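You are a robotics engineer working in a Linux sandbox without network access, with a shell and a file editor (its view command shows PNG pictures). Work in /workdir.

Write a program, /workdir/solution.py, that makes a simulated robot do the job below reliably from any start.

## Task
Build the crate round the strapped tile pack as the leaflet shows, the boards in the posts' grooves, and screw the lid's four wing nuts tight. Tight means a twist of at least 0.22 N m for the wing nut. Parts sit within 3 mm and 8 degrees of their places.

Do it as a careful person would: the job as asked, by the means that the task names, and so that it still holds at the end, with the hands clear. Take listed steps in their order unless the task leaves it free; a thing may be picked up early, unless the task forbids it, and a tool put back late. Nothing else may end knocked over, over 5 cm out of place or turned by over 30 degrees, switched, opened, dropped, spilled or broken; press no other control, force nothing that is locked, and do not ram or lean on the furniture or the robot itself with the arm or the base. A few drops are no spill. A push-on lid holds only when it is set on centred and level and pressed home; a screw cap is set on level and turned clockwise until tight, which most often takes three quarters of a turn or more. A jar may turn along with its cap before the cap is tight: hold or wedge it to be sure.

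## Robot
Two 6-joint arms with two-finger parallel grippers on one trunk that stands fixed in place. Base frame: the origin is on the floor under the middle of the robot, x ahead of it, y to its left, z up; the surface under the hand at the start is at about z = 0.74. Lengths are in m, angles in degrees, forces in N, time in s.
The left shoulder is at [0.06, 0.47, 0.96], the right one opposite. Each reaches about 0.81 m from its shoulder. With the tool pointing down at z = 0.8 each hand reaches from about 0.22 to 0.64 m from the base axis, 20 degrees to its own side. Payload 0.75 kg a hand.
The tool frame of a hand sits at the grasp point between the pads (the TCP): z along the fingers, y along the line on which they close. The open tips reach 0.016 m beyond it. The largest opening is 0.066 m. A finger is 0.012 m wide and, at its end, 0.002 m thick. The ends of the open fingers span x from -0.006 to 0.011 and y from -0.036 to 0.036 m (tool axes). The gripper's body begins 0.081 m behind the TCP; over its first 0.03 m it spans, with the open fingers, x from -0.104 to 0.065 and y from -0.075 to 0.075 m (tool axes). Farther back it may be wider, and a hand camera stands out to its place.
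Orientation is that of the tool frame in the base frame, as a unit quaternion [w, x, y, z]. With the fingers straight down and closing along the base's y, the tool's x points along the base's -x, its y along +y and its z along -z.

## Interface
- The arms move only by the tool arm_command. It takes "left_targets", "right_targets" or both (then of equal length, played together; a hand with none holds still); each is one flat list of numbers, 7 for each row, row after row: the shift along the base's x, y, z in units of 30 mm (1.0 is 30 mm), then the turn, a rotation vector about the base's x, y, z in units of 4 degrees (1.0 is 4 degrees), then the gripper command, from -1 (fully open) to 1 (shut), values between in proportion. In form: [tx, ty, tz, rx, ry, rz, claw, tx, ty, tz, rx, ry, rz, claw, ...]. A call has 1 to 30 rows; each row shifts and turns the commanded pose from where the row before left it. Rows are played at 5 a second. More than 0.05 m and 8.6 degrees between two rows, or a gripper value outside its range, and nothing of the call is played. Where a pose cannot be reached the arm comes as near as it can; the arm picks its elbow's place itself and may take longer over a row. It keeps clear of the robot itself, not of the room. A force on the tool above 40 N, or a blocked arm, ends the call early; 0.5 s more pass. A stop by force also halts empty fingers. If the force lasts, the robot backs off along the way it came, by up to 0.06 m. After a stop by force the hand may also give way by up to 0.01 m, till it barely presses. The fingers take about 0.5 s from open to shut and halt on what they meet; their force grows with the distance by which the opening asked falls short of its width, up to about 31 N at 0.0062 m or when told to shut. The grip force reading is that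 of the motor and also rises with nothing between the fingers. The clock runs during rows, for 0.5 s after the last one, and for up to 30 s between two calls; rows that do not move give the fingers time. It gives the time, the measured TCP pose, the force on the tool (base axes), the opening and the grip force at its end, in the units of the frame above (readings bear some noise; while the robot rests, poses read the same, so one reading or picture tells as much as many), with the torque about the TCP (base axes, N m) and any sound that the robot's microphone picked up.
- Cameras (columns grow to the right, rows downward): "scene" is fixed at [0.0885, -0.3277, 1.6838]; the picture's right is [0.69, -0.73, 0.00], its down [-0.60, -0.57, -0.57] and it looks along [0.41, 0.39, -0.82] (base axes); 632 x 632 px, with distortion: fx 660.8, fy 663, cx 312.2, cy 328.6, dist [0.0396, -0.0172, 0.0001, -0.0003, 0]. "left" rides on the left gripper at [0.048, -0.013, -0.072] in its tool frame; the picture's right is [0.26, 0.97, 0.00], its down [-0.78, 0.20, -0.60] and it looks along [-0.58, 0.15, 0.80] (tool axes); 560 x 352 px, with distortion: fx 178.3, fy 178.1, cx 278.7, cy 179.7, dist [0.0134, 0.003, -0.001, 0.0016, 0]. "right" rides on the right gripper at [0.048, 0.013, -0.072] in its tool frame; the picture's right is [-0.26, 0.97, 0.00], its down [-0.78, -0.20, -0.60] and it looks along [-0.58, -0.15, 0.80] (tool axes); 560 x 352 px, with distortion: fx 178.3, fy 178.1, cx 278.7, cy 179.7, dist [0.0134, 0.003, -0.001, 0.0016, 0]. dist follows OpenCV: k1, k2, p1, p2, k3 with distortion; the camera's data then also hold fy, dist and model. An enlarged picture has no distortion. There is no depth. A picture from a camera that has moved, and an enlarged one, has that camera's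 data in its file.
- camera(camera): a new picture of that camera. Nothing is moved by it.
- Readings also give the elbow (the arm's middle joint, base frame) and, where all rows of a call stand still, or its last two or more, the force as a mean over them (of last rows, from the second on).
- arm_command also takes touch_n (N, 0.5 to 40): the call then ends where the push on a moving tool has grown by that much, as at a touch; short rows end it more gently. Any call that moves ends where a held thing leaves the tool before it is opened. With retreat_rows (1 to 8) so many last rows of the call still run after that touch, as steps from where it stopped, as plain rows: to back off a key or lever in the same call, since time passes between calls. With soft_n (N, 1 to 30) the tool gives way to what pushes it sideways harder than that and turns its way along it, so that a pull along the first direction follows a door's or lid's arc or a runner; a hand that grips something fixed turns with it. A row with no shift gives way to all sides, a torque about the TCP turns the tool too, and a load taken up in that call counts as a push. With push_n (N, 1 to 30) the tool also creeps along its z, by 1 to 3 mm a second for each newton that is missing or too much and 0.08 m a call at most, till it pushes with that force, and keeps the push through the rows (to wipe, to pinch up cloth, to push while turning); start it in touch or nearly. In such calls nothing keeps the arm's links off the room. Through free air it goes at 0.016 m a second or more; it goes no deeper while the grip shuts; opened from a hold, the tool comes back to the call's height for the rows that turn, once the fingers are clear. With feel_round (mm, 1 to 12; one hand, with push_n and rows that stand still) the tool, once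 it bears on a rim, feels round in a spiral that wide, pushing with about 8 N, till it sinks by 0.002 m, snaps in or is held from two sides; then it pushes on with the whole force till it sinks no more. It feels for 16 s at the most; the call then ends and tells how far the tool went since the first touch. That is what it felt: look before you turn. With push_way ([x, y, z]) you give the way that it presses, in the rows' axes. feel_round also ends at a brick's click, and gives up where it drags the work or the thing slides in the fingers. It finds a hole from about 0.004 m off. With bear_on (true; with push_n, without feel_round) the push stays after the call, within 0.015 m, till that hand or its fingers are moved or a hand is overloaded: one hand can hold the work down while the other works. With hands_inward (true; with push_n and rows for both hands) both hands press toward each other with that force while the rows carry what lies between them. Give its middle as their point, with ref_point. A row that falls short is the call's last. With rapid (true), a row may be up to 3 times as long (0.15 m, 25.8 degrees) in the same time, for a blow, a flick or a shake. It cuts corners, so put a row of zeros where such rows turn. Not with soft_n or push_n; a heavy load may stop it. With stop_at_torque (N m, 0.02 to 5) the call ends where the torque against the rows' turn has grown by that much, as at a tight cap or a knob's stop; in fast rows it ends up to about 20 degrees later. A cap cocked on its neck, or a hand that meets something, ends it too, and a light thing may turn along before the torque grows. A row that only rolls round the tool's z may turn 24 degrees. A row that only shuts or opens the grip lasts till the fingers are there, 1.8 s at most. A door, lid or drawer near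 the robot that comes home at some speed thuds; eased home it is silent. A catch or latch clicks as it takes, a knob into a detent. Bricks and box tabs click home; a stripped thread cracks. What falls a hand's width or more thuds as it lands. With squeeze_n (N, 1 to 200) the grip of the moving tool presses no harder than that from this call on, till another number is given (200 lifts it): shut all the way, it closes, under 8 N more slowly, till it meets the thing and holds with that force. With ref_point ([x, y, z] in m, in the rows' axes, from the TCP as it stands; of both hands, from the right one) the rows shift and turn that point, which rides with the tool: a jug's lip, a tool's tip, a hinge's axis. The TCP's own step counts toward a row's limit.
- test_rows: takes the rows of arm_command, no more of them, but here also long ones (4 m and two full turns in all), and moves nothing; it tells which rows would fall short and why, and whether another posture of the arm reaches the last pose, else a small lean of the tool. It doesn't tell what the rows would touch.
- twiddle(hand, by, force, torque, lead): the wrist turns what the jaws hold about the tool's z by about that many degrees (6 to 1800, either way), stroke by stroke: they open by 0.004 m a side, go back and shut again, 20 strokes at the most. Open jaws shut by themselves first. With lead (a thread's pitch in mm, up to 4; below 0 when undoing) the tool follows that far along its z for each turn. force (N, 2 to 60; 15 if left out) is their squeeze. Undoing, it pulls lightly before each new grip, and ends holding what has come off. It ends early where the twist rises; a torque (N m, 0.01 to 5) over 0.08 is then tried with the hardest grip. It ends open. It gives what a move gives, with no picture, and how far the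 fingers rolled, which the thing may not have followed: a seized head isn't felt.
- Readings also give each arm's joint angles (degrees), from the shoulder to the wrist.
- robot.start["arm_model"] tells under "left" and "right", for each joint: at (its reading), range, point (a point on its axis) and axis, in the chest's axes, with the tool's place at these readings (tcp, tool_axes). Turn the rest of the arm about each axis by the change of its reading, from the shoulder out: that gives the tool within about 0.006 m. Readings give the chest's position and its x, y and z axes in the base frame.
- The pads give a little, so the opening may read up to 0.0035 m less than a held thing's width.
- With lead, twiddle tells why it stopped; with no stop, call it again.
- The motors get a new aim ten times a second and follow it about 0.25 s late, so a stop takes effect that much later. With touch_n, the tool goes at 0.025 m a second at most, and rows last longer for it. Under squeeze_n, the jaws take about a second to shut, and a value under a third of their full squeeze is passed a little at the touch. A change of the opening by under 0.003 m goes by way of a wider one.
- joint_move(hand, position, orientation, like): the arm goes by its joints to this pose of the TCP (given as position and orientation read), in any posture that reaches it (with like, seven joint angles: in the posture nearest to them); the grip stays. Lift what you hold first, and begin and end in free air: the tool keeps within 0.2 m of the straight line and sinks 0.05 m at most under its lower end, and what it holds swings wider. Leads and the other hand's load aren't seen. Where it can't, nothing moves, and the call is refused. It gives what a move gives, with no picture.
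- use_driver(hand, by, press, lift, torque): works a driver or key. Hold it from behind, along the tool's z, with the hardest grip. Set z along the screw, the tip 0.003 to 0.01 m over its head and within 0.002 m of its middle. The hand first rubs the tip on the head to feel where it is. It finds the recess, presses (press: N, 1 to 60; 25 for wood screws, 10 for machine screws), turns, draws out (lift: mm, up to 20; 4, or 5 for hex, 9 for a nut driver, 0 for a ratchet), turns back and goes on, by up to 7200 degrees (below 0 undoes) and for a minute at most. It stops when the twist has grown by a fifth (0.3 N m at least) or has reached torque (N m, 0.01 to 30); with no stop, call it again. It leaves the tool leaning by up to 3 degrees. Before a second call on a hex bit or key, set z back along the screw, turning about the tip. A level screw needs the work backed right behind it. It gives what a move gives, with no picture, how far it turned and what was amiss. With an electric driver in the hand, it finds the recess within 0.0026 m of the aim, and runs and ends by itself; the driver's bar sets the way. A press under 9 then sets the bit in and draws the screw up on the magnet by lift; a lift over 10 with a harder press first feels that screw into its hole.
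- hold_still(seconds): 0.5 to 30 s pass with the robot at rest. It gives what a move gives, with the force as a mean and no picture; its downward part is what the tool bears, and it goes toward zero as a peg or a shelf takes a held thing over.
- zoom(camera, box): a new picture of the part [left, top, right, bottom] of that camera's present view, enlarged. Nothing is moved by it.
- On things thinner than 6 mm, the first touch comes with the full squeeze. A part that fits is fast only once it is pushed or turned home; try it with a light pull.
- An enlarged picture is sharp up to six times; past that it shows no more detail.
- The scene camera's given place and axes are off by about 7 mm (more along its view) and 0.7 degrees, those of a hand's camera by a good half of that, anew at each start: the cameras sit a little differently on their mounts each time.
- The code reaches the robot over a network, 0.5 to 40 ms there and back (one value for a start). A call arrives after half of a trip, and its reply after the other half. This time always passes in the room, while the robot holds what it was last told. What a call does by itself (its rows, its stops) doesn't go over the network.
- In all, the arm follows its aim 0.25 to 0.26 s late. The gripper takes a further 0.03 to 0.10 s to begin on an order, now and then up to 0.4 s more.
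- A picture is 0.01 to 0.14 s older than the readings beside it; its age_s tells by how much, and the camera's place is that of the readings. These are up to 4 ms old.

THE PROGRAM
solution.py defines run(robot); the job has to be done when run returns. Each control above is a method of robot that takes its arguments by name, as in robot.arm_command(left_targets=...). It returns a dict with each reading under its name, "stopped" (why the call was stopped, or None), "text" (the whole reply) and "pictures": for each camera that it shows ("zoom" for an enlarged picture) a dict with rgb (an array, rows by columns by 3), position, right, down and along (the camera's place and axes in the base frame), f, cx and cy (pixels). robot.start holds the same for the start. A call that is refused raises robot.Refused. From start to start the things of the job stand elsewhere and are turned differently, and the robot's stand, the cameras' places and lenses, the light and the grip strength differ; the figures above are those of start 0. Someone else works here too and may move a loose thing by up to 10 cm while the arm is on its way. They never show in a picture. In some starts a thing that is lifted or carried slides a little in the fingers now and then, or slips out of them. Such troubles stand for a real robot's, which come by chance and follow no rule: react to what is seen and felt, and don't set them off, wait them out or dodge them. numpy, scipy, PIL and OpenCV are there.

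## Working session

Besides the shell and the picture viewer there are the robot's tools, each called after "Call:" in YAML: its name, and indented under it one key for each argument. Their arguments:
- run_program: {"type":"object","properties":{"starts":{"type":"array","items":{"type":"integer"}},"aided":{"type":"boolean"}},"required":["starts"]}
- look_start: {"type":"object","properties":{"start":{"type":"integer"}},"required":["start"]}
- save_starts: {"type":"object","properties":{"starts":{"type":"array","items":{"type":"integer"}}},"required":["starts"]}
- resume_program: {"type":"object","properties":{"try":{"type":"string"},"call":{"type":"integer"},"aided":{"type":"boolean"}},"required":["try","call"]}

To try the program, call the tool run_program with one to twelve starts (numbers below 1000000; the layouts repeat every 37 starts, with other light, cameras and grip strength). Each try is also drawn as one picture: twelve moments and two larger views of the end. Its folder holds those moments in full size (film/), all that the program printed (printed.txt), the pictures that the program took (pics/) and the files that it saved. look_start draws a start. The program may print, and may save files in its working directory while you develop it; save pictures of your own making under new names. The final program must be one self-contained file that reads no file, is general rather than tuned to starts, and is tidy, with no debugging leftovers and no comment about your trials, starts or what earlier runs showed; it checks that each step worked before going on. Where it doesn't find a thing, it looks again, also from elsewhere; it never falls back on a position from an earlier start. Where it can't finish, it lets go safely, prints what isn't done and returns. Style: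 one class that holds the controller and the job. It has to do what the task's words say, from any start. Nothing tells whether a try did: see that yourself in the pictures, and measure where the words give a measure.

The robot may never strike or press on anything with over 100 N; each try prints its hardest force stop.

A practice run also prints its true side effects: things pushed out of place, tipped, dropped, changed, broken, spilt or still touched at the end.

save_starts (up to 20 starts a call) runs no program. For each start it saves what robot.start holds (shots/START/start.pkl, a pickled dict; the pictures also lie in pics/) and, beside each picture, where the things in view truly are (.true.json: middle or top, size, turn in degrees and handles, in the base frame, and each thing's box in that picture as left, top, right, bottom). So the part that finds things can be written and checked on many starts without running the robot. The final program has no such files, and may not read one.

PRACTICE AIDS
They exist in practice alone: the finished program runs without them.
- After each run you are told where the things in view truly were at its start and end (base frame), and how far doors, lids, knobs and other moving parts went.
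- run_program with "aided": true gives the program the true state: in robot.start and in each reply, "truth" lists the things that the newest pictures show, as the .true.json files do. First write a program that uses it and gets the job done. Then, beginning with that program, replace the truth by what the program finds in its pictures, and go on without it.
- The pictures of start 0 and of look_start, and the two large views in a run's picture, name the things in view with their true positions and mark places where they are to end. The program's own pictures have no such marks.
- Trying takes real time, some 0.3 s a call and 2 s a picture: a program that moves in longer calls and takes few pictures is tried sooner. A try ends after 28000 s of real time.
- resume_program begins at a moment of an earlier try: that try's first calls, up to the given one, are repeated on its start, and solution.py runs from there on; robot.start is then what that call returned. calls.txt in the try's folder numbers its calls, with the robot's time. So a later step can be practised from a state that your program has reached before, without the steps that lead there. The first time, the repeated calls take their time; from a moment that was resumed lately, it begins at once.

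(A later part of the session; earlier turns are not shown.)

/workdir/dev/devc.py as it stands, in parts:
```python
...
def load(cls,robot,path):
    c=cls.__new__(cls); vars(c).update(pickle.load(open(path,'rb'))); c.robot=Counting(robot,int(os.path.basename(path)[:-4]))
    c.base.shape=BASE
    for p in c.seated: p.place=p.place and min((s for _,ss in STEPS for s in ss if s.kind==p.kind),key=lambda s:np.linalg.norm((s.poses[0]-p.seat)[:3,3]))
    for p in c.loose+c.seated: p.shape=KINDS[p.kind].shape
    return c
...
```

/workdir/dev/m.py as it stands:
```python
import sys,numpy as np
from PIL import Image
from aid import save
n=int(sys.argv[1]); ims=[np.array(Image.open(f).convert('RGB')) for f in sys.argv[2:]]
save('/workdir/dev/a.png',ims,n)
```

```bash
cd /workdir/runs; ls -d */ck 2>/dev/null | wc -l; for d in 049*; do echo $d $(ls $d | tr '\n' ' ') $(du -sh $d | cut -f1); done; ls ../shots | wc -l; ls ../shots/0 ../dev | head -100 | tr '\n' ' '; grep -v "  over\|stroke\|grip \|measure\|align\|down\|seated" 049_start75/log.txt | sed -n '/PLAN lid/,$p' | cut -c1-200 | head -70
```

```text
62
049_start106 calls.txt dbg film.png log.txt ms printed.txt solution.py st 92M
049_start75 calls.txt dbg film.png log.txt ms printed.txt solution.py st 51M
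049_start76 calls.txt dbg film.png log.txt ms printed.txt solution.py st 70M
049_start77 calls.txt dbg film.png log.txt ms printed.txt solution.py st 72M
049_start78 calls.txt dbg film.png log.txt ms printed.txt solution.py st 78M
049_start79 calls.txt dbg film.png log.txt ms printed.txt solution.py st 64M
049_start80 calls.txt dbg film.png log.txt ms printed.txt solution.py st 68M
049_start82 calls.txt dbg film.png log.txt ms printed.txt solution.py st 54M
049_start84 calls.txt dbg film.png log.txt ms printed.txt solution.py st 70M
049_start89 calls.txt dbg film.png log.txt ms printed.txt solution.py st 63M
049_start91 calls.txt dbg film.png log.txt ms printed.txt solution.py st 70M
049_start99 calls.txt dbg film.png log.txt ms printed.txt solution.py st 56M
37
../dev: __pycache__ a.png ad.pkl aid.py b.png c.png crate.py d1.py d2.py data.py devc.py dry.py dry0.txt dry1.txt dry100.txt dry_map.py e1.py ed.py exp.py fits.pkl geo.pkl hs k1.py k2.py kin.py lay.py lay0.png lay1.png lin.pkl m.py mk.py mont.py mont0.png mont18.png mont27.png mont9.png plot.py resume.txt rp.py short.py src_v1 src_v2 t1.py t2.py t3.py t4.py t5.py t_33.py t_45.py t_5.py t_a.py t_ad.py t_e.py t_fc.py t_h0.py t_h1.py t_mv.py t_plans.py t_post.py t_reach.py t_rod.py t_room.py t_st.py t_stats.py t_sv.py t_w.py v1.py v2.py v3.py v4.py v5.py v6.py v7.py verify.py vis.py whole.py  ../shots/0: pics start.pkl 758 1062s PLAN lid right tilt 50 [  0.   0. 132.] from [ 581.3 -319.7] short 0 cost 13.9
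761 1074s refit lid [ 0.2 -0.1 -0.4][-0.2  0.3 -0.2] 0.63/0.37/264
765 1079s refit lid [-0.1  0.1  0.1][-0.2  0.3  0. ] 0.58/0.31/271
766 1081s grasp [-1.2  0.3 -0.8]
767 1082s shut 21.4
803 1121s RELAY nut right tilt 0 [ 513.8 -177.1] [227. -25.] cost 2.6
806 1130s refit nut [ 0.6 -0.3  1.4][0.2 0.1 0.7] 0.52/0.41/144
811 1137s refit nut [-0.1  0.4 -0. ][0.2 0.3 0.3] 0.51/0.43/143
812 1138s grasp [-0.4 -0.1 -1.5]
813 1140s shut 36.8
824 1157s refit nut [0.3 0.7 0.9][ 0.4  0.  -2.5] 0.51/0.34/144
824 1157s TROUBLE there is no way to bring the next part into reach ['<lambda>', 'fill_seat', 'within_grasp', 'relay']
824 1157s RELAY nut right tilt 0 [ 403.6 -375.6] [402.   0.] cost 2.6
827 1166s refit nut [-3.4  4.4 -0.1][-0.  -0.  -2.6] 0.09/0.00/144
827 1166s TROUBLE the nut is not where it was ['<lambda>', 'fill_seat', 'within_grasp', 'relay', 'pick', 'grasp', 'refit', 'lose']
830 1169s stock nut [ 354.6 -344.4  -13.9] wide 0.52/0.41 close 0.58/0.51 n 0.90
830 1169s RELAY nut right tilt 0 [ 354.6 -344.4] [402.   0.] cost 2.6
832 1173s refit nut [0.6 0.4 1.1][0.2 0.1 1.9] 0.49/0.41/144
834 1175s refit nut [-0.3 -0.2  0.5][0.2 0.2 0.4] 0.52/0.43/144
835 1177s grasp [-0.2  0.2 -1. ]
836 1178s shut 36.8
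848 1199s refit nut [0.2 0.3 1.2][-0.2 -0.  -2.8] 0.36/0.25/144
848 1199s RELAY nut right tilt -10 [404.3   4.3] [402.   0.] cost 3.3
851 1204s refit nut [-0.1 -0.4  0.4][-0.   0.1  0.8] 0.44/0.35/144
857 1212s refit nut [ 0.  -0.2  0.5][-0.2  0.1 -0.9] 0.47/0.39/144
858 1214s grasp [-1.   1.  -0.9]
859 1215s shut 37.1
870 1226s refit nut [ 0.1 -0.3  1.4][ 0.1 -0.1 -0.5] 0.45/0.35/144
870 1226s RELAY nut right tilt -10 [402.2   1.3] [402.   0.] cost 3.3
873 1229s refit nut [-0.1  0.   0.5][-0.2  0.   0.5] 0.46/0.37/144
880 1239s refit nut [ 0.1 -0.4  0.2][-0.2  0.1  0. ] 0.47/0.40/144
881 1241s grasp [-0.9  1.  -0.3]
882 1242s shut 36.7
893 1254s refit nut [0.1 0.2 1.5][-0.1 -0.1 -0.5] 0.47/0.38/144
893 1254s TROUBLE the nut is out of reach ['<lambda>', 'fill_seat', 'within_grasp']
893 1254s RELAY nut right tilt 0 [ 321.9 -267.6] [352. -25.] cost 2.8
896 1260s refit nut [-0.3  0.7  1.3][-0.1 -0.   0.3] 0.41/0.32/144
900 1266s refit nut [-0.1  0.2  0.3][-0.1 -0.2  0.1] 0.34/0.29/144
901 1267s grasp [-0.4  0.1 -1. ]
902 1268s shut 36.7
913 1285s refit nut [-0.4  0.1  1.7][ 0.1  0.  -0.4] 0.29/0.24/144
913 1285s PLAN nut left tilt 0 [ 75.  55. 140.] from [353.6 -23.7] short 0 cost 2.1
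917 1298s refit nut [-0.9 -0.9  0.2][ 0.2  0.  -0.3] 0.41/0.35/141
921 1302s refit nut [ 0.   0.4 -0.2][ 0.2 -0.   0.1] 0.41/0.35/141
922 1304s grasp [1.  1.1 0.3]
923 1306s shut 36.8
1059 1531s pull -10 1 -3 -1 -6 -4 -3 7 -8 -6 -5 1 6 24 35 46
1065 1534s RELAY nut right tilt 20 [403.5   3.1] [377.   0.] cost 3.2
1069 1542s refit nut [-0.3  1.3  0.1][ 0.1 -0.1 -0.5] 0.43/0.32/143
1073 1546s refit nut [-0.  -0.1 -0. ][ 0.  -0.   0.3] 0.39/0.29/143
1074 1548s grasp [-1.3  1.7  1.3]
1075 1549s shut 36.8
1086 1562s refit nut [-0.3 -1.4  0.6][-0.2  0.1  0.3] 0.28/0.21/143
1086 1562s RELAY nut left tilt 0 [378.3   1.9] [302. 325.] cost 3.0
1090 1575s refit nut [-0.1 -0.2  1.2][-0.5  0.   0.8] 0.34/0.27/140
1094 1581s refit nut [0.2 0.1 0.7][-0.3 -0.   0.1] 0.37/0.30/131
1095 1582s grasp [ 0.7  0.1 -0.5]
1096 1583s shut 2.9
1108 1604s refit nut [ 0.2 -0.4 -0. ][-0.4  0.3 -0.6] 0.45/0.27/133
1108 1604s PLAN nut left tilt 0 [ 75. -55. 140.] from [302.7 324.6] short 0 cost 1.9
1111 1609s refit nut [-0.5 -0.4  1.3][ 0.1 -0.1  0.7] 0.35/0.26/142
1114 1613s refit nut [ 0.3 -0.   0.5][ 0.2 -0.1 -0. ] 0.30/0.21/140
1115 1614s grasp [0.8 0.7 0.8]
1116 1616s shut 36.8
1235 1805s pull -5 -5 -3 -5 -3 -6 -5 -2 3 -5 -3 -6 10 21 40 44
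1241 1808s RELAY nut right tilt 20 [510.7 -27.5] [377.   0.] cost 3.8
1244 1813s refit nut [ 0.9 -0.6  0.8][ 0.  -0.  -0.6] 0.45/0.34/143
1248 1818s refit nut [ 0.1 -0.2  0.7][-0.1  0.   0.7] 0.48/0.37/143
1249 1820s grasp [-3.  -1.2 -2.3]
1250 1821s shut 36.9
```

View /workdir/runs/049_start75/film.png

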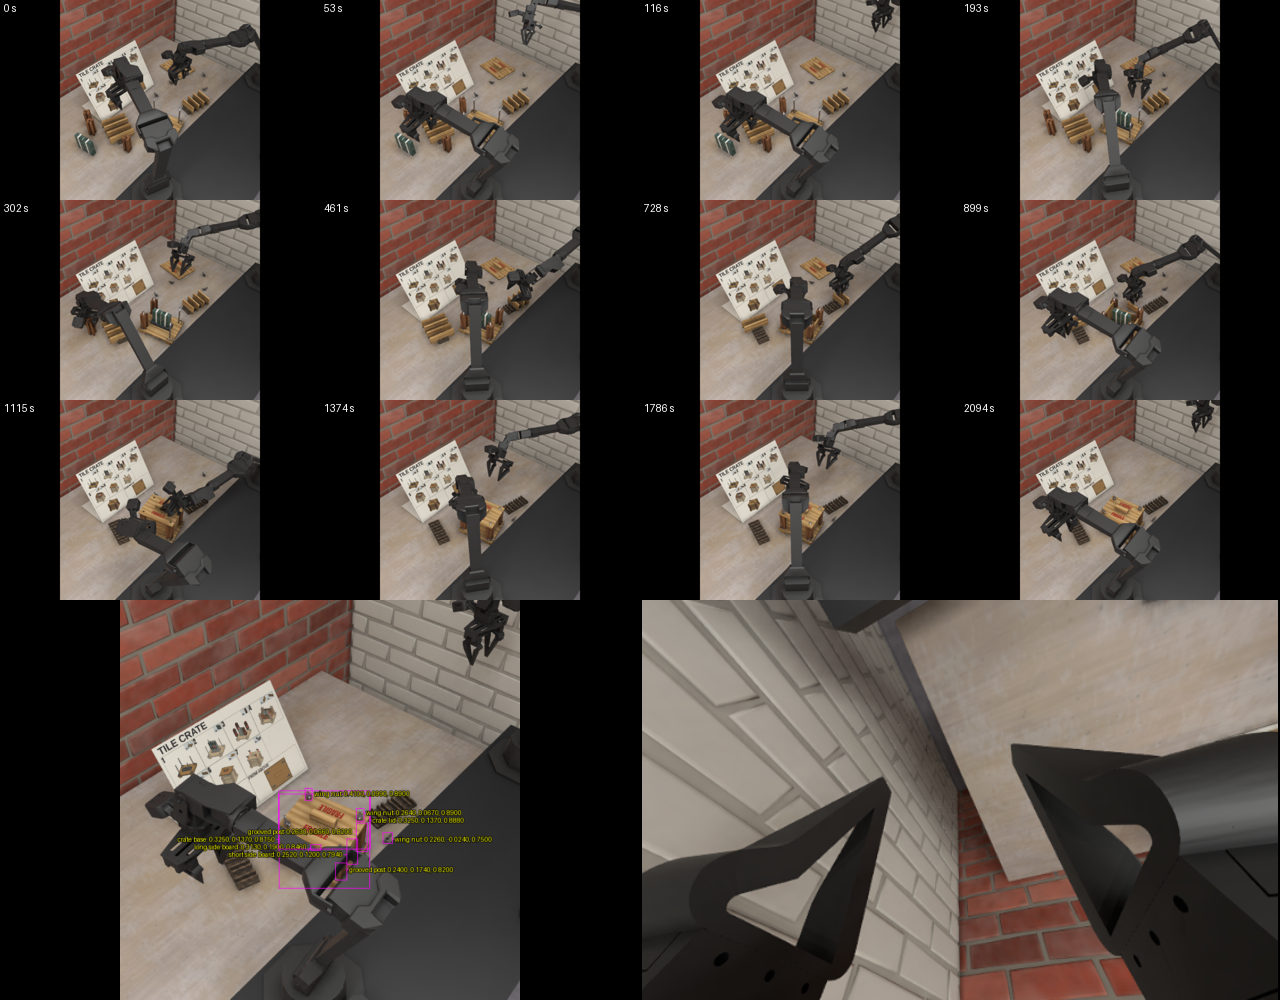

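```bash
cd /workdir/runs; for d in 049*; do echo "== $d"; grep " pull " $d/log.txt | awk '{n=NF-3; printf "%s n=%d:", $1, n; for(i=NF-5;i<=NF;i++) printf " %s",$i; printf " | "}'; echo; done; grep -h "stopped" 049*/log.txt | cut -c1-150 | awk '{$1="";$2="";print}' | cut -c1-60 | sort | uniq -c | sort -rn | head
```

```text
== 049_start106
1031 n=16: 20 26 23 26 34 35 | 1219 n=19: 7 23 0 17 42 38 | 1372 n=13: 9 8 25 29 32 35 | 1540 n=15: 13 21 24 25 33 31 | 
== 049_start75
1059 n=16: -5 1 6 24 35 46 | 1235 n=16: -3 -6 10 21 40 44 | 1405 n=17: -2 -6 4 22 39 41 | 
== 049_start76
912 n=24: 16 21 22 25 35 31 | 1034 n=14: 18 25 24 30 32 38 | 1185 n=13: 13 26 26 31 32 37 | 1340 n=12: -7 -2 16 24 32 33 | 
== 049_start77
925 n=16: 24 22 25 29 32 33 | 1056 n=13: -1 0 3 29 27 41 | 1209 n=15: 21 20 22 24 32 37 | 1367 n=11: -7 -3 -2 18 42 42 | 
== 049_start78
1021 n=16: -3 -10 0 4 34 33 | 1180 n=15: 23 22 27 30 33 41 | 1333 n=16: -9 -2 11 21 38 48 | 1503 n=13: -7 2 5 22 28 37 | 
== 049_start79
1017 n=16: 16 20 23 27 31 45 | 1153 n=14: -3 -1 -0 5 34 60 | 1300 n=14: -7 -7 5 7 23 44 | 1460 n=13: 7 17 23 28 32 35 | 
== 049_start80
912 n=16: 4 -7 -3 16 27 41 | 1041 n=17: -1 -2 2 10 29 46 | 1177 n=20: 3 -4 6 21 37 53 | 1333 n=14: 3 20 24 27 32 35 | 
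== 049_start82
942 n=15: 15 18 21 18 31 35 | 1072 n=16: 20 25 24 27 32 36 | 1226 n=15: 24 25 27 29 34 42 | 1381 n=16: 22 24 33 27 36 36 | 
== 049_start84
877 n=15: -2 23 19 29 27 37 | 1007 n=16: 19 26 29 26 31 35 | 1168 n=16: 18 18 27 31 32 38 | 1330 n=14: 19 25 28 33 29 36 | 
== 049_start89
1048 n=17: 2 -3 17 22 34 44 | 1181 n=17: 19 25 28 29 34 34 | 1348 n=17: 21 26 31 31 31 36 | 1508 n=15: 1 0 -4 11 29 44 | 
== 049_start91
1058 n=12: -4 8 16 19 33 36 | 1185 n=14: -2 -2 6 26 36 43 | 1348 n=14: 7 14 19 26 29 36 | 1496 n=15: 3 -8 0 15 23 41 | 
== 049_start99
949 n=11: 1 12 16 21 32 33 | 1087 n=17: 13 23 22 26 37 32 | 1246 n=18: -2 -4 -1 15 27 44 | 1385 n=9: -6 -2 -3 14 24 44 | 
      5   stopped stopped in row 20 (right hand): the torque grew by
      5   stopped stopped in row 19 (right hand): the torque grew by
      4   stopped stopped in row 29 (left hand): the torque grew by 
      4   stopped stopped in row 28 (left hand): the torque grew by 
      4   stopped stopped in row 22 (right hand): the torque grew by
      3   stopped stopped in row 21 (left hand): the torque grew by 
      3   stopped stopped in row 19 (left hand): the torque grew by 
      2   stopped stopped in row 9 (left hand): the force on the too
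      2   stopped stopped in row 30 (right hand): the torque grew by
      2   stopped stopped in row 30 (left hand): the torque grew by 
```

```bash
cd /workdir/runs; awk '$1>=745 && $1<=880' 049_start91/log.txt | grep -v "  over" | cut -c1-220; ls 049_start91/dbg | awk -F_ '$1>=760 && $1<=830' | tr '\n' ' '
```

```text
746 1030s measure [-1.4  0.7  0.8][-0.1  0.   0.1] 0.46/1024 | [-0.  -0.  -1.2][ 0.2 -0.7 -0.1] 0.40/590 | [-1.7 -1.7  0.8][-0.   0.1  3. ] 0.62/316 | [ 1.1 -0.5  0.9][-0.3 -0.1  0.9] 0.49/444 cam [0. 0. 0.][0. 0. 0.]
746 1030s align [[-1.3  1.5 31. ] [-1.5  3.4 24.1]]
754 1044s grip left [-0.1 -0.   0.5][ 0.   0.1 -0. ] 0.39/0.00/88
757 1044s measure [-0.7  0.2  0.8][-0.1 -0.1  0.2] 0.46/941 | [-3.  -0.  -0.2][ 0.1  0.1 -0. ] 0.40/679 | [-1.2 -1.3  0.8][ 0.2 -0.   3.2] 0.57/250 | [ 0.5 -1.5  0.6][-0.3  0.1  0.3] 0.51/465 cam [0. 0. 0.][0. 0. 0.]
757 1044s align [[-6.3  3.3  3.9] [-6.4 -0.7  3.8]]
765 1058s grip left [ 0.  -0.1 -0. ][ 0. -0. -0.] 0.37/0.00/87
768 1058s measure [-0.7 -0.5  2.2][0.1 0.2 0.4] 0.21/911 | [-2.7 -0.   0.3][ 0.1  0.8 -0.1] 0.38/694 | [-0.1 -0.6  0.3][ 0.  -0.1  4.2] 0.23/269 | [ 0.2 -2.5 -0.1][-0.2 -0.3  2.8] 0.42/432 cam [0. 0. 0.][0. 0. 0.]
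768 1058s align [[ -6.7  -4.5   2.6] [ -6.8 -10.7   0.6]]
773 1067s grip left [-0.1  0.   0.3][0.  0.1 0. ] 0.52/0.00/88
776 1067s measure [ 0.1 -0.8  1.9][-0.1 -0.2  0.2] 0.20/948 | [-2.   0.1 -0.4][ 0.1 -0.2  0. ] 0.39/703 | [-0.3  1.   0. ][ 0.1 -0.3  3.2] 0.23/266 | [-1.2  1.9  0.4][ 0.2 -0.6  2.2] 0.37/432 cam [0. 0. 0.][0. 0. 0.]
776 1067s align [[-7.4 -0.6  5.6] [-7.4 -1.   6.3]]
778 1072s grip left [-0.2  0.1  0.8][0.  0.5 0.1] 0.49/0.00/91
781 1072s measure [-1.1  0.4  1.5][0.2 0.2 0.3] 0.21/951 | [ 2.2  0.1 -0.8][ 0.1 -0.4  0.1] 0.37/708 | [-1.4 -0.9  0.7][-0.1 -0.1  5.3] 0.24/262 | [ 0.3 -0.3  0.8][-0.1 -0.4  2.7] 0.37/427 cam [0. 0. 0.][0. 0. 0.]
781 1072s TROUBLE the crate is not where it was ['<lambda>', 'fill_seat', 'enter', 'errors_at_mouth', 'measure', 'lose']
785 1085s refit base [ 2.   9.  -0.5][-0.3 -0.2 -0.4] 0.45/0.43/3152
788 1095s grip left [-0.2 -0.2 -0.4][0.  0.5 0. ] 0.42/0.00/91
794 1102s refit long board [ 4.6 -0.4 -0.6][ 0.1 -0.4  0.5] 0.38/0.00/266
794 1102s PLAN long board left tilt 20 [ 0. 55. 80.] from [518.9  53.2] short 0 cost 3.6
797 1104s refit long board [ 1.6  0.2 -1. ][ 0.1 -0.1 -0.1] 0.42/0.00/239
800 1107s refit long board [1.4 0.  0.2][ 0.2 -0.2  0. ] 0.40/0.00/248
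801 1109s grasp [-0.3  1.1 -0.8]
802 1110s shut 7.
804 1112s grip left [ 0.5 -0.1  3.6][-0.  -1.1  0. ] 0.43/0.00/92
807 1119s grip left [-0.4  0.1  0.4][ 0.1  0.8 -0. ] 0.39/0.00/91
810 1119s measure [-1.1  0.4  0.7][-0.2 -0.1  0.2] 0.47/1081 | [-0.4 -0.5 -1.4][-0.1  0.4 -0.1] 0.39/599 | [-1.3 -1.2  0.6][0.  0.1 1.9] 0.64/280 | [ 0.9 -0.6  0.9][-0.3 -0.2  0.6] 0.59/492 cam [0. 0. 0.][0. 0. 0.]
810 1119s align [[-0.2 -0.4 32.1] [-0.2  1.3 29.5]]
819 1134s grip left [7.5 0.1 2.8][  0.1 -12.6   0. ] 0.44/0.00/95
822 1134s measure [-0.5 -0.2  1.2][-0.4 -0.1 -0. ] 0.47/952 | [ 8.1  0.  -0.7][ 0.2 -1.1  0.2] 0.58/721 | [-1.4 -0.5  0.8][-0.   0.1  1.7] 0.60/302 | [ 0.1 -0.5  1.1][-0.6 -0.2  0.4] 0.61/467 cam [0. 0. 0.][0. 0. 0.]
822 1134s align [[18.7 -0.8 -9.1] [14.9  0.4 21.8]]
823 1138s TROUBLE the long board has slid in the fingers ['<lambda>', 'fill_seat', 'enter', 'insist_on_grip']
826 1145s grip left [-0.2 -0.1  0.3][0.  0.4 0.1] 0.50/0.00/93
834 1156s refit long board [-2.9 -0.2  0.4][0.2 0.  0.2] 0.41/0.00/240
834 1156s PLAN long board left tilt 20 [ 0. 55. 80.] from [522.   21.1] short 0 cost 4.2
837 1159s refit long board [ 0.4  0.3 -1. ][0. 0. 0.] 0.45/0.00/247
841 1163s refit long board [-0.2 -0.2  0.2][ 0.  -0.  -0.1] 0.42/0.00/251
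842 1165s grasp [-0.1  1.1  0.3]
843 1166s shut 7.
845 1168s grip left [0.3 0.1 2.6][ 0.1 -0.6  0. ] 0.46/0.00/93
848 1174s grip left [-0.3  0.2  0.3][ 0.1  0.6 -0. ] 0.40/0.00/94
851 1174s measure [0.5 0.5 1.7][-0.3  0.  -0.2] 0.43/1019 | [ 1.9 -0.5 -1.9][-0.1 -0.3 -0. ] 0.50/616 | [-2.6  0.6  1.3][-0.1  0.   1.5] 0.58/308 | [-1.2 -0.7  1.6][-0.5 -0.2  0.3] 0.55/488 cam [0. 0. 0.][0. 0. 0.]
851 1174s align [[ 2.4 -2.3 28.1] [ 2.3  1.  27.3]]
856 1182s grip left [-0.   0.2  1.8][0.1 0.1 0. ] 0.43/0.00/91
859 1182s measure [-0.9  0.2  1.1][-0.3  0.  -0. ] 0.47/948 | [ 0.8  0.1 -0.6][ 0.2 -0.2  0. ] 0.51/699 | [-1.7 -0.8  1. ][ 0.  -0.   1.8] 0.56/265 | [ 0.3 -0.3  1.1][-0.4 -0.3  0.5] 0.55/463 cam [0. 0. 0.][0. 0. 0.]
859 1182s align [[-1.2  0.3  6.7] [-1.2  0.3  6.7]]
862 1187s grip left [-0.2  0.2  0.8][0.1 0.5 0. ] 0.42/0.00/93
865 1187s measure [-0.9  0.2  1.2][-0.3  0.   0.1] 0.46/952 | [ 0.3  0.2 -0.8][ 0.2 -0.5  0.1] 0.51/730 | [-1.6 -1.   1. ][ 0.  -0.1  1.8] 0.56/257 | [ 0.5 -0.2  1.2][-0.3 -0.3  0.6] 0.58/439 cam [0. 0. 0.][0. 0. 0.]
865 1187s align [[-0.2  0.1  4.3] [-0.2  0.1  4.5]]
867 1190s grip left [-0.3  0.2  0.9][0.1 0.7 0. ] 0.43/0.00/92
870 1190s measure [-0.6 -0.2  1.3][-0.4  0.  -0. ] 0.47/919 | [ 0.4  0.1 -0.8][ 0.2 -0.7  0.1] 0.53/742 | [-1.9 -0.7  1. ][-0.   0.   1.5] 0.54/213 | [ 0.1 -0.2  1.1][-0.2 -0.1  0.6] 0.55/401 cam [0. 0. 0.][0. 0. 0.]
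870 1190s align [[-0.   0.1 -6.1] [-0.   0.7 -6.1]]
871 1194s down [-0.8 -0.7 -0.4]
872 1195s down [-0.4 -1.7  1.5]
878 1198s measure [-0.6  0.3  1. ][-0.3 -0.1  0.2] 0.50/1001 | [ 0.2 -1.6  0.8][-2.  -0.7  0.6] 0.41/734 | [-2.2 -1.1  0.8][0.  0.5 1.3] 0.62/167 | [ 0.4 -0.8  1.2][-0.4 -0.1  0.9] 0.60/654 cam [0. 0. 0.][0. 0. 0.]
878 1198s seated [-0.4 -1.1  0.1][-2.2 -0.8  1.4] 0.41
878 1198s PLAN lid right tilt 0 [  0.   0. 132.] from [ 517.3 -329.9] short 0 cost 2.9
0765_grip.jpg 0768_measure.jpg 0773_grip.jpg 0776_measure.jpg 0778_grip.jpg 0781_measure.jpg 0785_refit.jpg 0788_grip.jpg 0794_refit.jpg 0797_refit.jpg 0800_refit.jpg 0804_grip.jpg 0807_grip.jpg 0810_measure.jpg 0819_grip.jpg 0822_measure.jpg 0826_grip.jpg 
```

```bash
cd /workdir/dev; awk '$1>=720 && $1<=768' ../runs/049_start91/log.txt | cut -c1-200 | head -40; D=../runs/049_start91/dbg; python3 m.py 1 $D/0746_measure.jpg $D/0757_measure.jpg
```

```text
720 989s measure [ 0.2  1.1 -1.1][0.4 0.3 0.1] 0.45/1245 | [-0.7  0.4 -0.3][0.  1.  0.2] 0.51/798 | [0.5 0.6 0.3][-0.  -0.  -0.2] 0.53/409 | [-0.2 -0.4  0.4][-0.  -0.  -0.2] 0.40/379 cam [0. 0. 0.][0.
720 989s align [[ 0.3 -0.7 -5.7] [ 0.3 -0.1 -4.7]]
721 994s down [ 0.2 -0.3  0.7]
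722 995s down [0.3 0.  2.3]
728 998s measure [ 0.6 -0.5  0.8][0.2 0.1 0.1] 0.46/1606 | [-0.1  2.9  1.5][ 2.8  0.1 -0.2] 0.44/872 | [0.  0.2 1.2][ 0.1  0.  -0.2] 0.62/461 | [-0.1 -0.6  1.5][-0.3 -0.1 -0.4] 0.48/517 cam [0. 0. 0.]
728 998s seated [-0.1  2.9  0.9][ 2.9  0.2 -0.2] 0.44
728 998s PLAN long board left tilt 20 [ 0. 55. 80.] from [462.5 204.6] short 0 cost 4.3
730 1006s refit long board [-4.1 -1.1 -2. ][ 0.6  0.  -0.2] 0.46/0.00/231
732 1009s   over [[ 0.   1.4 -2.7]] [0.1 0.1 0.1]
733 1011s   over [[-0.4 -0.2 -0.5]] [ 0.   0.3 -0.1]
734 1011s refit long board [-2.5  0.3 -1. ][ 0.6 -0.   0. ] 0.47/0.00/230
735 1013s grasp [-0.9  1.7  1.5]
736 1014s shut 7.1
738 1015s grip left [1.6 0.1 4.2][ 0.1 -3.5 -0. ] 0.47/0.00/87
743 1030s grip left [-2.8  0.2  1.3][ 0.2  4.  -0.1] 0.41/0.00/88
746 1030s measure [-1.4  0.7  0.8][-0.1  0.   0.1] 0.46/1024 | [-0.  -0.  -1.2][ 0.2 -0.7 -0.1] 0.40/590 | [-1.7 -1.7  0.8][-0.   0.1  3. ] 0.62/316 | [ 1.1 -0.5  0.9][-0.3 -0.1  0.9] 0.49/444 cam [0.
746 1030s align [[-1.3  1.5 31. ] [-1.5  3.4 24.1]]
748 1035s   over [[ 0.4  3.  -3.9] [-0.6  2.9 -3.3]] [-0.1 -0.3  0.5]
749 1037s   over [[1.6 0.5 2.1] [1.4 0.5 2. ]] [0.1 0.  0. ]
750 1039s   over [[-0.  -2.1  2.5] [-0.  -2.1  2.2]] [-0.1  0.1  0. ]
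751 1040s   over [[-1.7 -2.2  2. ] [-0.8 -2.1  0.9]] [ 0.1  0.5 -0.4]
752 1042s   over [[-2.9 -3.5  2. ] [-2.2 -3.4  1. ]] [-0.   0.5 -0.3]
753 1044s   over [[ 0.  -0.8  1.6] [ 0.2 -0.8  1.3]] [-0.1  0.1 -0. ]
754 1044s grip left [-0.1 -0.   0.5][ 0.   0.1 -0. ] 0.39/0.00/88
757 1044s measure [-0.7  0.2  0.8][-0.1 -0.1  0.2] 0.46/941 | [-3.  -0.  -0.2][ 0.1  0.1 -0. ] 0.40/679 | [-1.2 -1.3  0.8][ 0.2 -0.   3.2] 0.57/250 | [ 0.5 -1.5  0.6][-0.3  0.1  0.3] 0.51/465 cam [0. 
757 1044s align [[-6.3  3.3  3.9] [-6.4 -0.7  3.8]]
758 1048s   over [[ 4.6  4.2 -3.9] [ 3.5  4.1 -3. ]] [ 0.3 -0.4  0.4]
759 1049s   over [[1.7 0.5 0.5] [2.1 0.5 0.7]] [ 0.  -0.1 -0.2]
760 1051s   over [[-4.7 -4.7  2.6] [-3.8 -4.6  1.7]] [-0.1  0.4 -0.4]
761 1053s   over [[-4.6 -5.6  4. ] [-3.9 -5.5  2.4]] [-0.3  0.7 -0.2]
762 1055s   over [[-1.9 -2.1 -0.2] [-1.9 -2.1 -0.1]] [-0.1 -0.1  0. ]
763 1056s   over [[-1.  -2.   1.6] [-1.1 -2.   1.1]] [-0.1  0.2  0.1]
764 1058s   over [[ 0.5 -1.3  2.2] [ 0.7 -1.2  2. ]] [ 0.   0.1 -0.1]
765 1058s grip left [ 0.  -0.1 -0. ][ 0. -0. -0.] 0.37/0.00/87
768 1058s measure [-0.7 -0.5  2.2][0.1 0.2 0.4] 0.21/911 | [-2.7 -0.   0.3][ 0.1  0.8 -0.1] 0.38/694 | [-0.1 -0.6  0.3][ 0.  -0.1  4.2] 0.23/269 | [ 0.2 -2.5 -0.1][-0.2 -0.3  2.8] 0.42/432 cam [0. 0. 
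768 1058s align [[ -6.7  -4.5   2.6] [ -6.8 -10.7   0.6]]
```

View /workdir/dev/a.png

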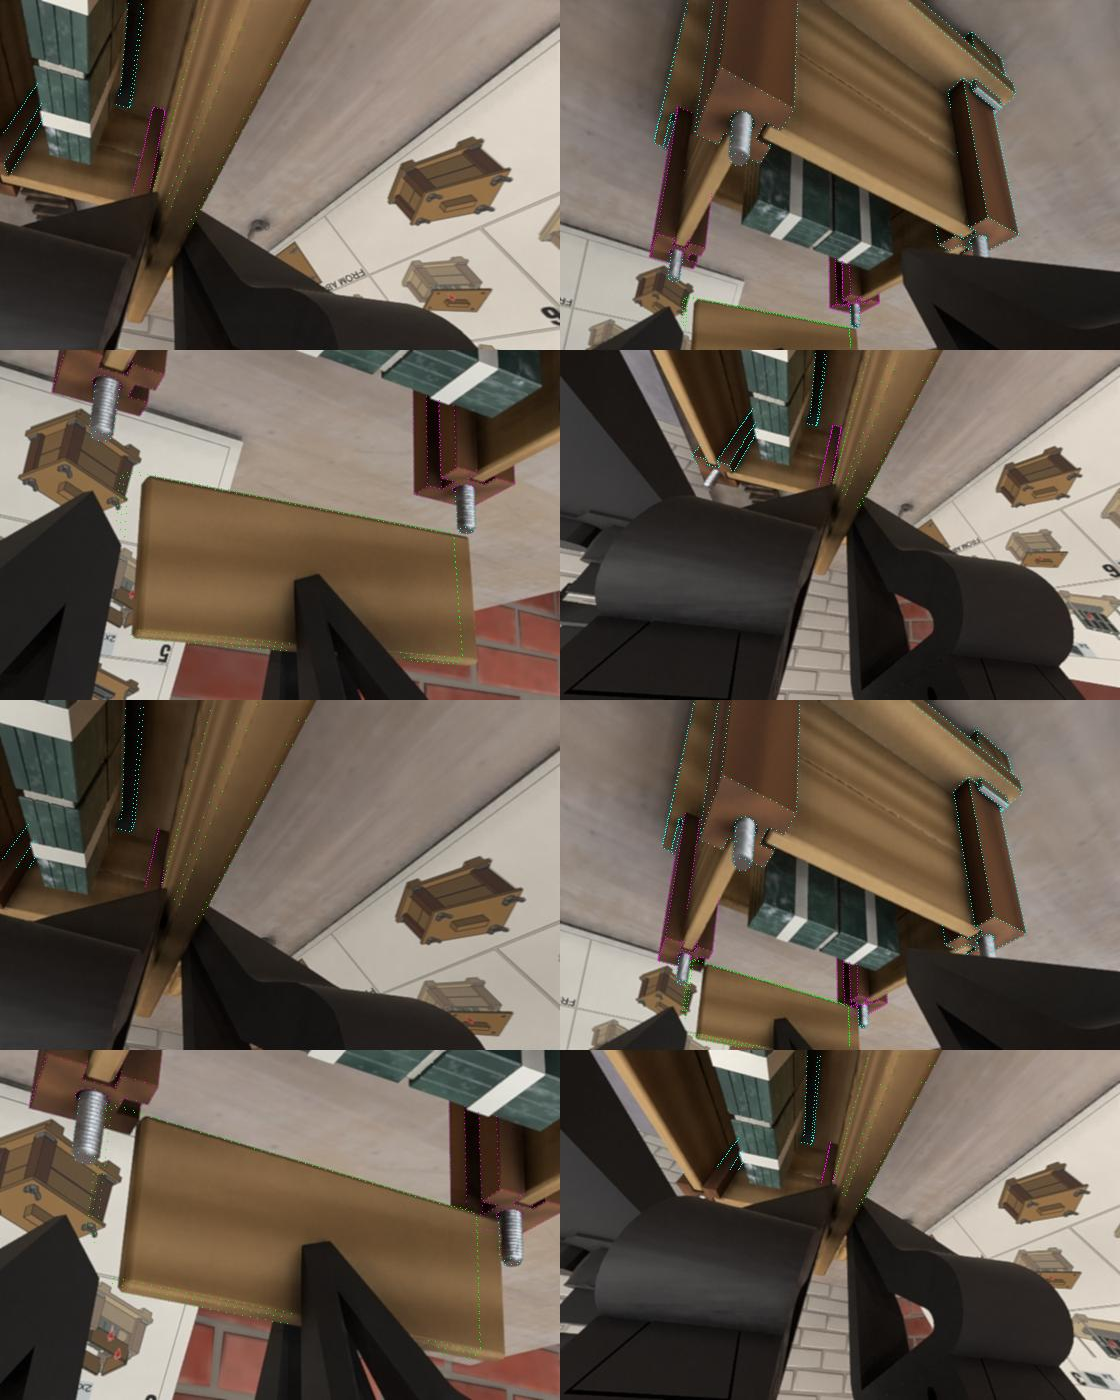

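```bash
cd /workdir/runs; for d in 047_start5 048_start45 048_start70 048_start71; do echo $d $(ls $d | tr '\n' ' ') ck=$(ls $d/ck | wc -l) ms=$(ls $d/ms | wc -l); done; cd ../dev; python3 - <<'E'
import glob,pickle,collections,os
from devc import *
n=collections.Counter()
for d in sorted(glob.glob('../runs/*/ms')):
    fs=glob.glob(d+'/*.pkl')
    if d.split('/')[2][:3] in ('044','045','047','048','049'): continue
    k=collections.Counter()
    for f in fs[:60]:
        try: m=pickle.load(open(f,'rb')); k[round(m['things'][1].shape.high[0]*1000)]+=1
        except Exception as e: k['err']+=1
    print(d,len(fs),dict(k))
E
cat exp.py t_st.py | head -60
```

```text
047_start5 calls.txt ck dbg film.png log.txt printed.txt solution.py st ck=19 ms=0
048_start45 calls.txt ck dbg film.png log.txt printed.txt solution.py st ck=14 ms=0
048_start70 calls.txt ck dbg film.png log.txt ms printed.txt solution.py st ck=16 ms=21
048_start71 calls.txt ck dbg film.png log.txt ms printed.txt solution.py st ck=14 ms=26
../runs/024_start10/ms 0 {}
../runs/025_start10/ms 0 {}
../runs/026_start10/ms 0 {}
../runs/041_start14/ms 33 {95: 33}
../runs/043_start1/ms 34 {15: 20, 49: 4, 19: 5, 95: 5}
../runs/043_start11/ms 39 {19: 10, 15: 16, 95: 6, 49: 7}
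../runs/043_start13/ms 42 {19: 14, 15: 18, 49: 4, 95: 6}
../runs/043_start26/ms 34 {15: 16, 19: 10, 49: 4, 95: 4}
from aid import *
NAMES={'crate base':'base','strapped tile pack':'pack','grooved post':'post','long side board':'long board','short side board':'short board','crate lid':'lid','wing nut':'nut'}
def report(c,truth):
    for t in truth:
        k=NAMES[t['name']]; T=tpose(t); c2=[p.T for p in c.loose if p.kind==k] if k!='base' else [c.base.T]
        if not c2: print(k,'NONE'); continue
        P=min(c2,key=lambda P:apart(P,T)[0]); e=(P-T)[:2,3]/MM; a=wrapped(yaw_of(P)-yaw_of(T),KINDS[k].period)/DEG
        if np.hypot(*e)>9 or abs(a)>3 or k=='base': print(k,'err',e,'%.1f'%a)
    print('missing',{k:c.missing(k) for k in HOLDS if c.missing(k)},'fixtures',len(c.fixtures),'least',{k:round(float(min([p.score for p in c.loose if p.kind==k],default=0)),2) for k in HOLDS})
import sys,glob; from devc import *
from lay import layout
import lay
class Fake:
    Refused=ValueError
    def __init__(s): s.start=pickle.load(open('/workdir/shots/0/start.pkl','rb'))
def make(s):
    c=Dev(Counting(Fake()))
    for t in layout(s):
        k=NAMES.get(t['name'])
        if k=='base': c.base.T=levelled(tpose(t))
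        elif k:
            c.loose.append(Record(kind=k,shape=KINDS[k].shape,T=levelled(tpose(t),KINDS[k].foot)))
            if KINDS[k].foot: c.fixtures.append(Record(shape=RACK,T=levelled(tpose(t))))
    c.front=min(apply(t.T,t.shape.corners)[:,0].min() for t in [c.base,*c.loose])-0.025
    if s==36: c.front=0.33
    return c
def mapim(c,paths=(),S=380):
    im=np.full((300,500,3),255,np.uint8); P=lambda p:(int(280-p[1]*S),int(330-p[0]*S))
    for h in SHOULDER: cv2.circle(im,P(SHOULDER[h]),int(0.562*S),(180,180,255),1)
    def box(t,col,w=1): cv2.polylines(im,[np.array([P(p) for p in apply(t.T,t.shape.corners)[[0,2,6,4]]])],True,col,w)
    for t in c.things(): box(t,(0,0,0))
    for T in paths: box(Record(shape=BASE,T=T),(255,150,0))
    if len(paths): box(Record(shape=BASE,T=paths[-1]),(255,0,0),2)
    cv2.line(im,P((c.front,1)),P((c.front,-1)),(0,200,0)); cv2.rectangle(im,(0,0),(499,299),(0,0,0))
    return im
if __name__=='__main__':
    ims=[]
    for s in map(int,sys.argv[1:]):
        c=make(s); t=time.time(); ways=c.ways_to_station(); t1=time.time()-t
        for k,way in enumerate(ways[::10]):
            pins=len(way.path)>1 and c.pinches_for(way.path)
            if pins is not None: break
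        if not ways: print(s,'NONE'); ims.append(mapim(c)); continue
        print(s,len(ways),k,'%.1fs %.1fs'%(t1,time.time()-t-t1),*[f1([*T[:2,3]/MM,yaw_of(T)/DEG]) for T in (way.path[0],way.path[-1])],'cost %.1f'%way.cost,len(way.hits),pins and ['%.1f'%p.cost for p in pins])
        ims.append(label(mapim(c,way.path[::4]+way.path[-1:]),str(s)))
    save('a.png',ims,4)ls: cannot access '047_start5/ms': No such file or directory
ls: cannot access '048_start45/ms': No such file or directory
```

```bash
cd /workdir/runs; for d in 04[2-9]*; do grep -A6 "TROUBLE the \(nut\|lid\|post\|pack\|long board\|short board\) is not where it was.*pick" $d/log.txt | grep -m1 " stock " > /tmp/s.txt && { n=$(cut -d' ' -f1 /tmp/s.txt); echo "$d: $(awk -v n=$n '$1<n' $d/log.txt | grep "PLAN\|RELAY" | tail -1 | cut -c1-100) => $(cut -c1-70 /tmp/s.txt)"; }; done 2>/dev/null; for d in 04[4-9]*; do grep -B1 -A3 "TROUBLE.*slipped out" $d/log.txt | cut -c1-130 | sed "s/^/$d /"; done 2>/dev/null
```

```text
042_start26: 689 822s PLAN short board left tilt 10 [75.  0. 80.] from [719.1 647.7] short 0 cost 11.0 => 694 834s stock short board [814.6 639.9 -87.8] wide 0.31/0.00 close 0.
042_start9: 711 884s PLAN long board left tilt 10 [  0. -55.  80.] from [488.9 233.6] short 0 cost 4.7 => 724 902s stock long board [341.4 106.3  -5.7] wide 0.24/0.00 close 0.1
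043_start13: 438 611s PLAN lid right tilt 0 [  0.   0. 132.] from [ 486.3 -164.8] short 0 cost 2.9 => 445 626s stock lid [ 484.5 -194.9   85. ] wide 0.84/0.74 close 0.84/0.
044_start23: 957 1298s RELAY nut right tilt 0 [ 429.3 -330.4] [348. -25.] cost 1.9 => 967 1314s stock nut [ 428.3 -330.9  -70. ] wide 0.39/0.31 close 0.45/0
044_start24: 900 1198s PLAN lid right tilt 20 [  0.   0. 132.] from [ 523.3 -140.2] short 0 cost 5.0 => 905 1207s stock lid [549.6 -96.6 -90.9] wide 0.76/0.69 close 0.72/0.57
044_start27: 1105 1552s RELAY nut right tilt 10 [ 650.1 -361.6] [249.5  -1.1] cost 4.3 => 1116 1571s stock nut [ 699.3 -212.     1.9] wide 0.28/0.12 close 0.25/
045_start22: 699 882s PLAN lid right tilt 10 [  0.   0. 132.] from [ 569.9 -232.5] short 0 cost 3.3 => 704 892s stock lid [ 647.3 -254.1  -80.9] wide 0.83/0.74 close 0.80/0.
045_start23: 727 963s RELAY short board right tilt 0 [ 288.2 -193.6] [298.   0.] cost 1.2 => 732 972s stock short board [ 288.2 -206.3    0.8] wide 0.49/0.39 close
047_start21: 802 1034s PLAN nut right tilt 0 [-75. -55. 140.] from [ 284.6 -507.7] short 0 cost 2.5 => 809 1048s stock nut [ 285.  -563.6   52.8] wide 0.40/0.30 close 0.52/0
047_start36: 846 1169s PLAN long board left tilt 10 [  0. -55.  80.] from [646.8 135. ] short 0 cost 10.7 => 851 1180s stock long board [661.8 131.7  77.1] wide 0.61/0.46 close 0.
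049_start106: 128 148s RELAY nut right tilt 0 [341.4 -53.4] [ 359. -425.] cost 1.5 => 134 162s stock nut [391.3 -62.7 -64.4] wide 0.47/0.39 close 0.44/0.40 
049_start75: 824 1157s RELAY nut right tilt 0 [ 403.6 -375.6] [402.   0.] cost 2.6 => 830 1169s stock nut [ 354.6 -344.4  -13.9] wide 0.52/0.41 close 0.58/0
049_start76: 742 987s PLAN lid right tilt 10 [  0.   0. 132.] from [ 476.3 -152.4] short 0 cost 3.3 => 748 1001s stock lid [ 496.5 -227.2  -88.4] wide 0.80/0.75 close 0.81/0
049_start79: 150 200s RELAY nut right tilt 0 [411.8 -37. ] [ 615. -450.] cost 1.4 => 157 213s stock nut [ 367.1 -111.1   60.8] wide 0.56/0.40 close 0.57/0.
049_start84: 701 935s PLAN lid right tilt 10 [  0.   0. 132.] from [478.2 -35.8] short 0 cost 3.5 => 707 950s stock lid [ 493.8 -111.8  -87.3] wide 0.77/0.69 close 0.75/0.
044_start24 865 1150s stopped stopped in row 2 (right hand): the held thing left the tool; the commanded pose is now the measured one
044_start24 868 1158s TROUBLE the lid has slipped out of the fingers ['<lambda>', 'fill_seat', 'enter', 'errors_at_mouth', 'measure', 'check_g
044_start24 885 1180s stock lid [ 544.4 -120.1   -0.7] wide 0.48/0.01 close 0.43/0.00 n 0.72
044_start24 899 1196s stock lid [ 523.3 -140.2  -90.7] wide 0.77/0.70 close 0.76/0.62 n 0.68
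044_start24 900 1198s PLAN lid right tilt 20 [  0.   0. 132.] from [ 523.3 -140.2] short 0 cost 5.0
044_start28 209 290s stopped stopped in row 4 (left hand): the held thing left the tool; the commanded pose is now the measured one
044_start28 211 292s TROUBLE the pack has slipped out of the fingers ['empty_hands', 'set_down', 'check_grip', 'load', 'lose']
044_start28 215 295s stock pack [601.4 470.8  -4.1] wide 0.56/0.50 close 0.54/0.44 n 0.67
044_start28 215 295s PLAN pack left tilt 20 [ 0.  0. 28.] from [601.4 470.8] short 0 cost 4.3
044_start28 217 298s refit pack [0.8 1.2 0.8][ 0.6 -0.2  0.5] 0.49/0.40/351
047_start10 1215 1730s stopped stopped in row 30 (left hand): the held thing left the tool; the commanded pose is now the measured one
047_start10 1218 1742s TROUBLE the nut has slipped out of the fingers ['empty_hands', 'set_down', 'check_grip', 'load', 'lose']
047_start10 1222 1750s stock nut [426.3  10.2  42.7] wide 0.33/0.25 close 0.22/0.06 n 0.95
047_start10 1225 1752s stock nut [501.2 280.9 -62.5] wide 0.22/0.02 close 0.20/0.02 n 0.55
047_start10 1228 1754s stock nut [487.   55.   31.8] wide 0.27/0.14 close 0.16/0.00 n 0.95
047_start21 221 306s stopped stopped in row 9 (left hand): the held thing left the tool; the commanded pose is now the measured one
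047_start21 224 318s TROUBLE the pack has slipped out of the fingers ['<lambda>', 'fill_seat', 'enter', 'errors_at_mouth', 'measure', 'check_g
047_start21 234 328s stock pack [484.9 305.9  10.8] wide 0.66/0.54 close 0.65/0.48 n 0.34
047_start21 237 337s PLAN pack left tilt 10 [ 0.  0. 28.] from [484.9 305.9] short 0 cost 4.2
047_start21 239 344s refit pack [-1.9  0.1  1. ][-0.2 -0.2  0.4] 0.55/0.27/181
048_start70 757 1045s shut 21.3
048_start70 758 1047s TROUBLE the lid has slipped out of the fingers ['<lambda>', 'fill_seat', 'pick', 'check_grip', 'load', 'lose']
048_start70 762 1052s stock lid [ 465.9 -386.7  -79.5] wide 0.89/0.85 close 0.90/0.86 n 0.51
048_start70 762 1052s PLAN lid right tilt 10 [  0.   0. 132.] from [ 465.9 -386.7] short 0 cost 3.3
048_start70 764 1058s refit lid [-0.   0.4  0.5][-0.2 -0.1 -0.2] 0.62/0.50/218
049_start84 132 158s stopped stopped in row 6 (left hand): the held thing left the tool; the commanded pose is now the measured one
049_start84 136 174s TROUBLE the pack has slipped out of the fingers ['<lambda>', 'fill_seat', 'enter', 'errors_at_mouth', 'measure', 'check_g
049_start84 148 192s stock pack [507.2 382.6   7.7] wide 0.72/0.68 close 0.71/0.67 n 0.66
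049_start84 150 199s PLAN pack left tilt 20 [ 0.  0. 28.] from [507.2 382.6] short 0 cost 4.3
049_start84 152 202s refit pack [-0.5 -0.2  1. ][-0.2  0.1 -0. ] 0.55/0.47/347
049_start89 855 1186s stopped stopped in row 9 (right hand): the held thing left the tool; the commanded pose is now the measured one
049_start89 858 1196s TROUBLE the lid has slipped out of the fingers ['<lambda>', 'fill_seat', 'enter', 'errors_at_mouth', 'measure', 'check_g
049_start89 876 1220s stock lid [ 514.3 -240.    84.2] wide 0.82/0.00 close 0.83/0.71 n 0.45
049_start89 877 1224s PLAN lid right tilt 0 [  0.   0. 132.] from [ 514.3 -240. ] short 0 cost 2.6
049_start89 879 1229s refit lid [-1.5  0.5  0.3][-0.1  0.2 -0.1] 0.61/0.28/216
```

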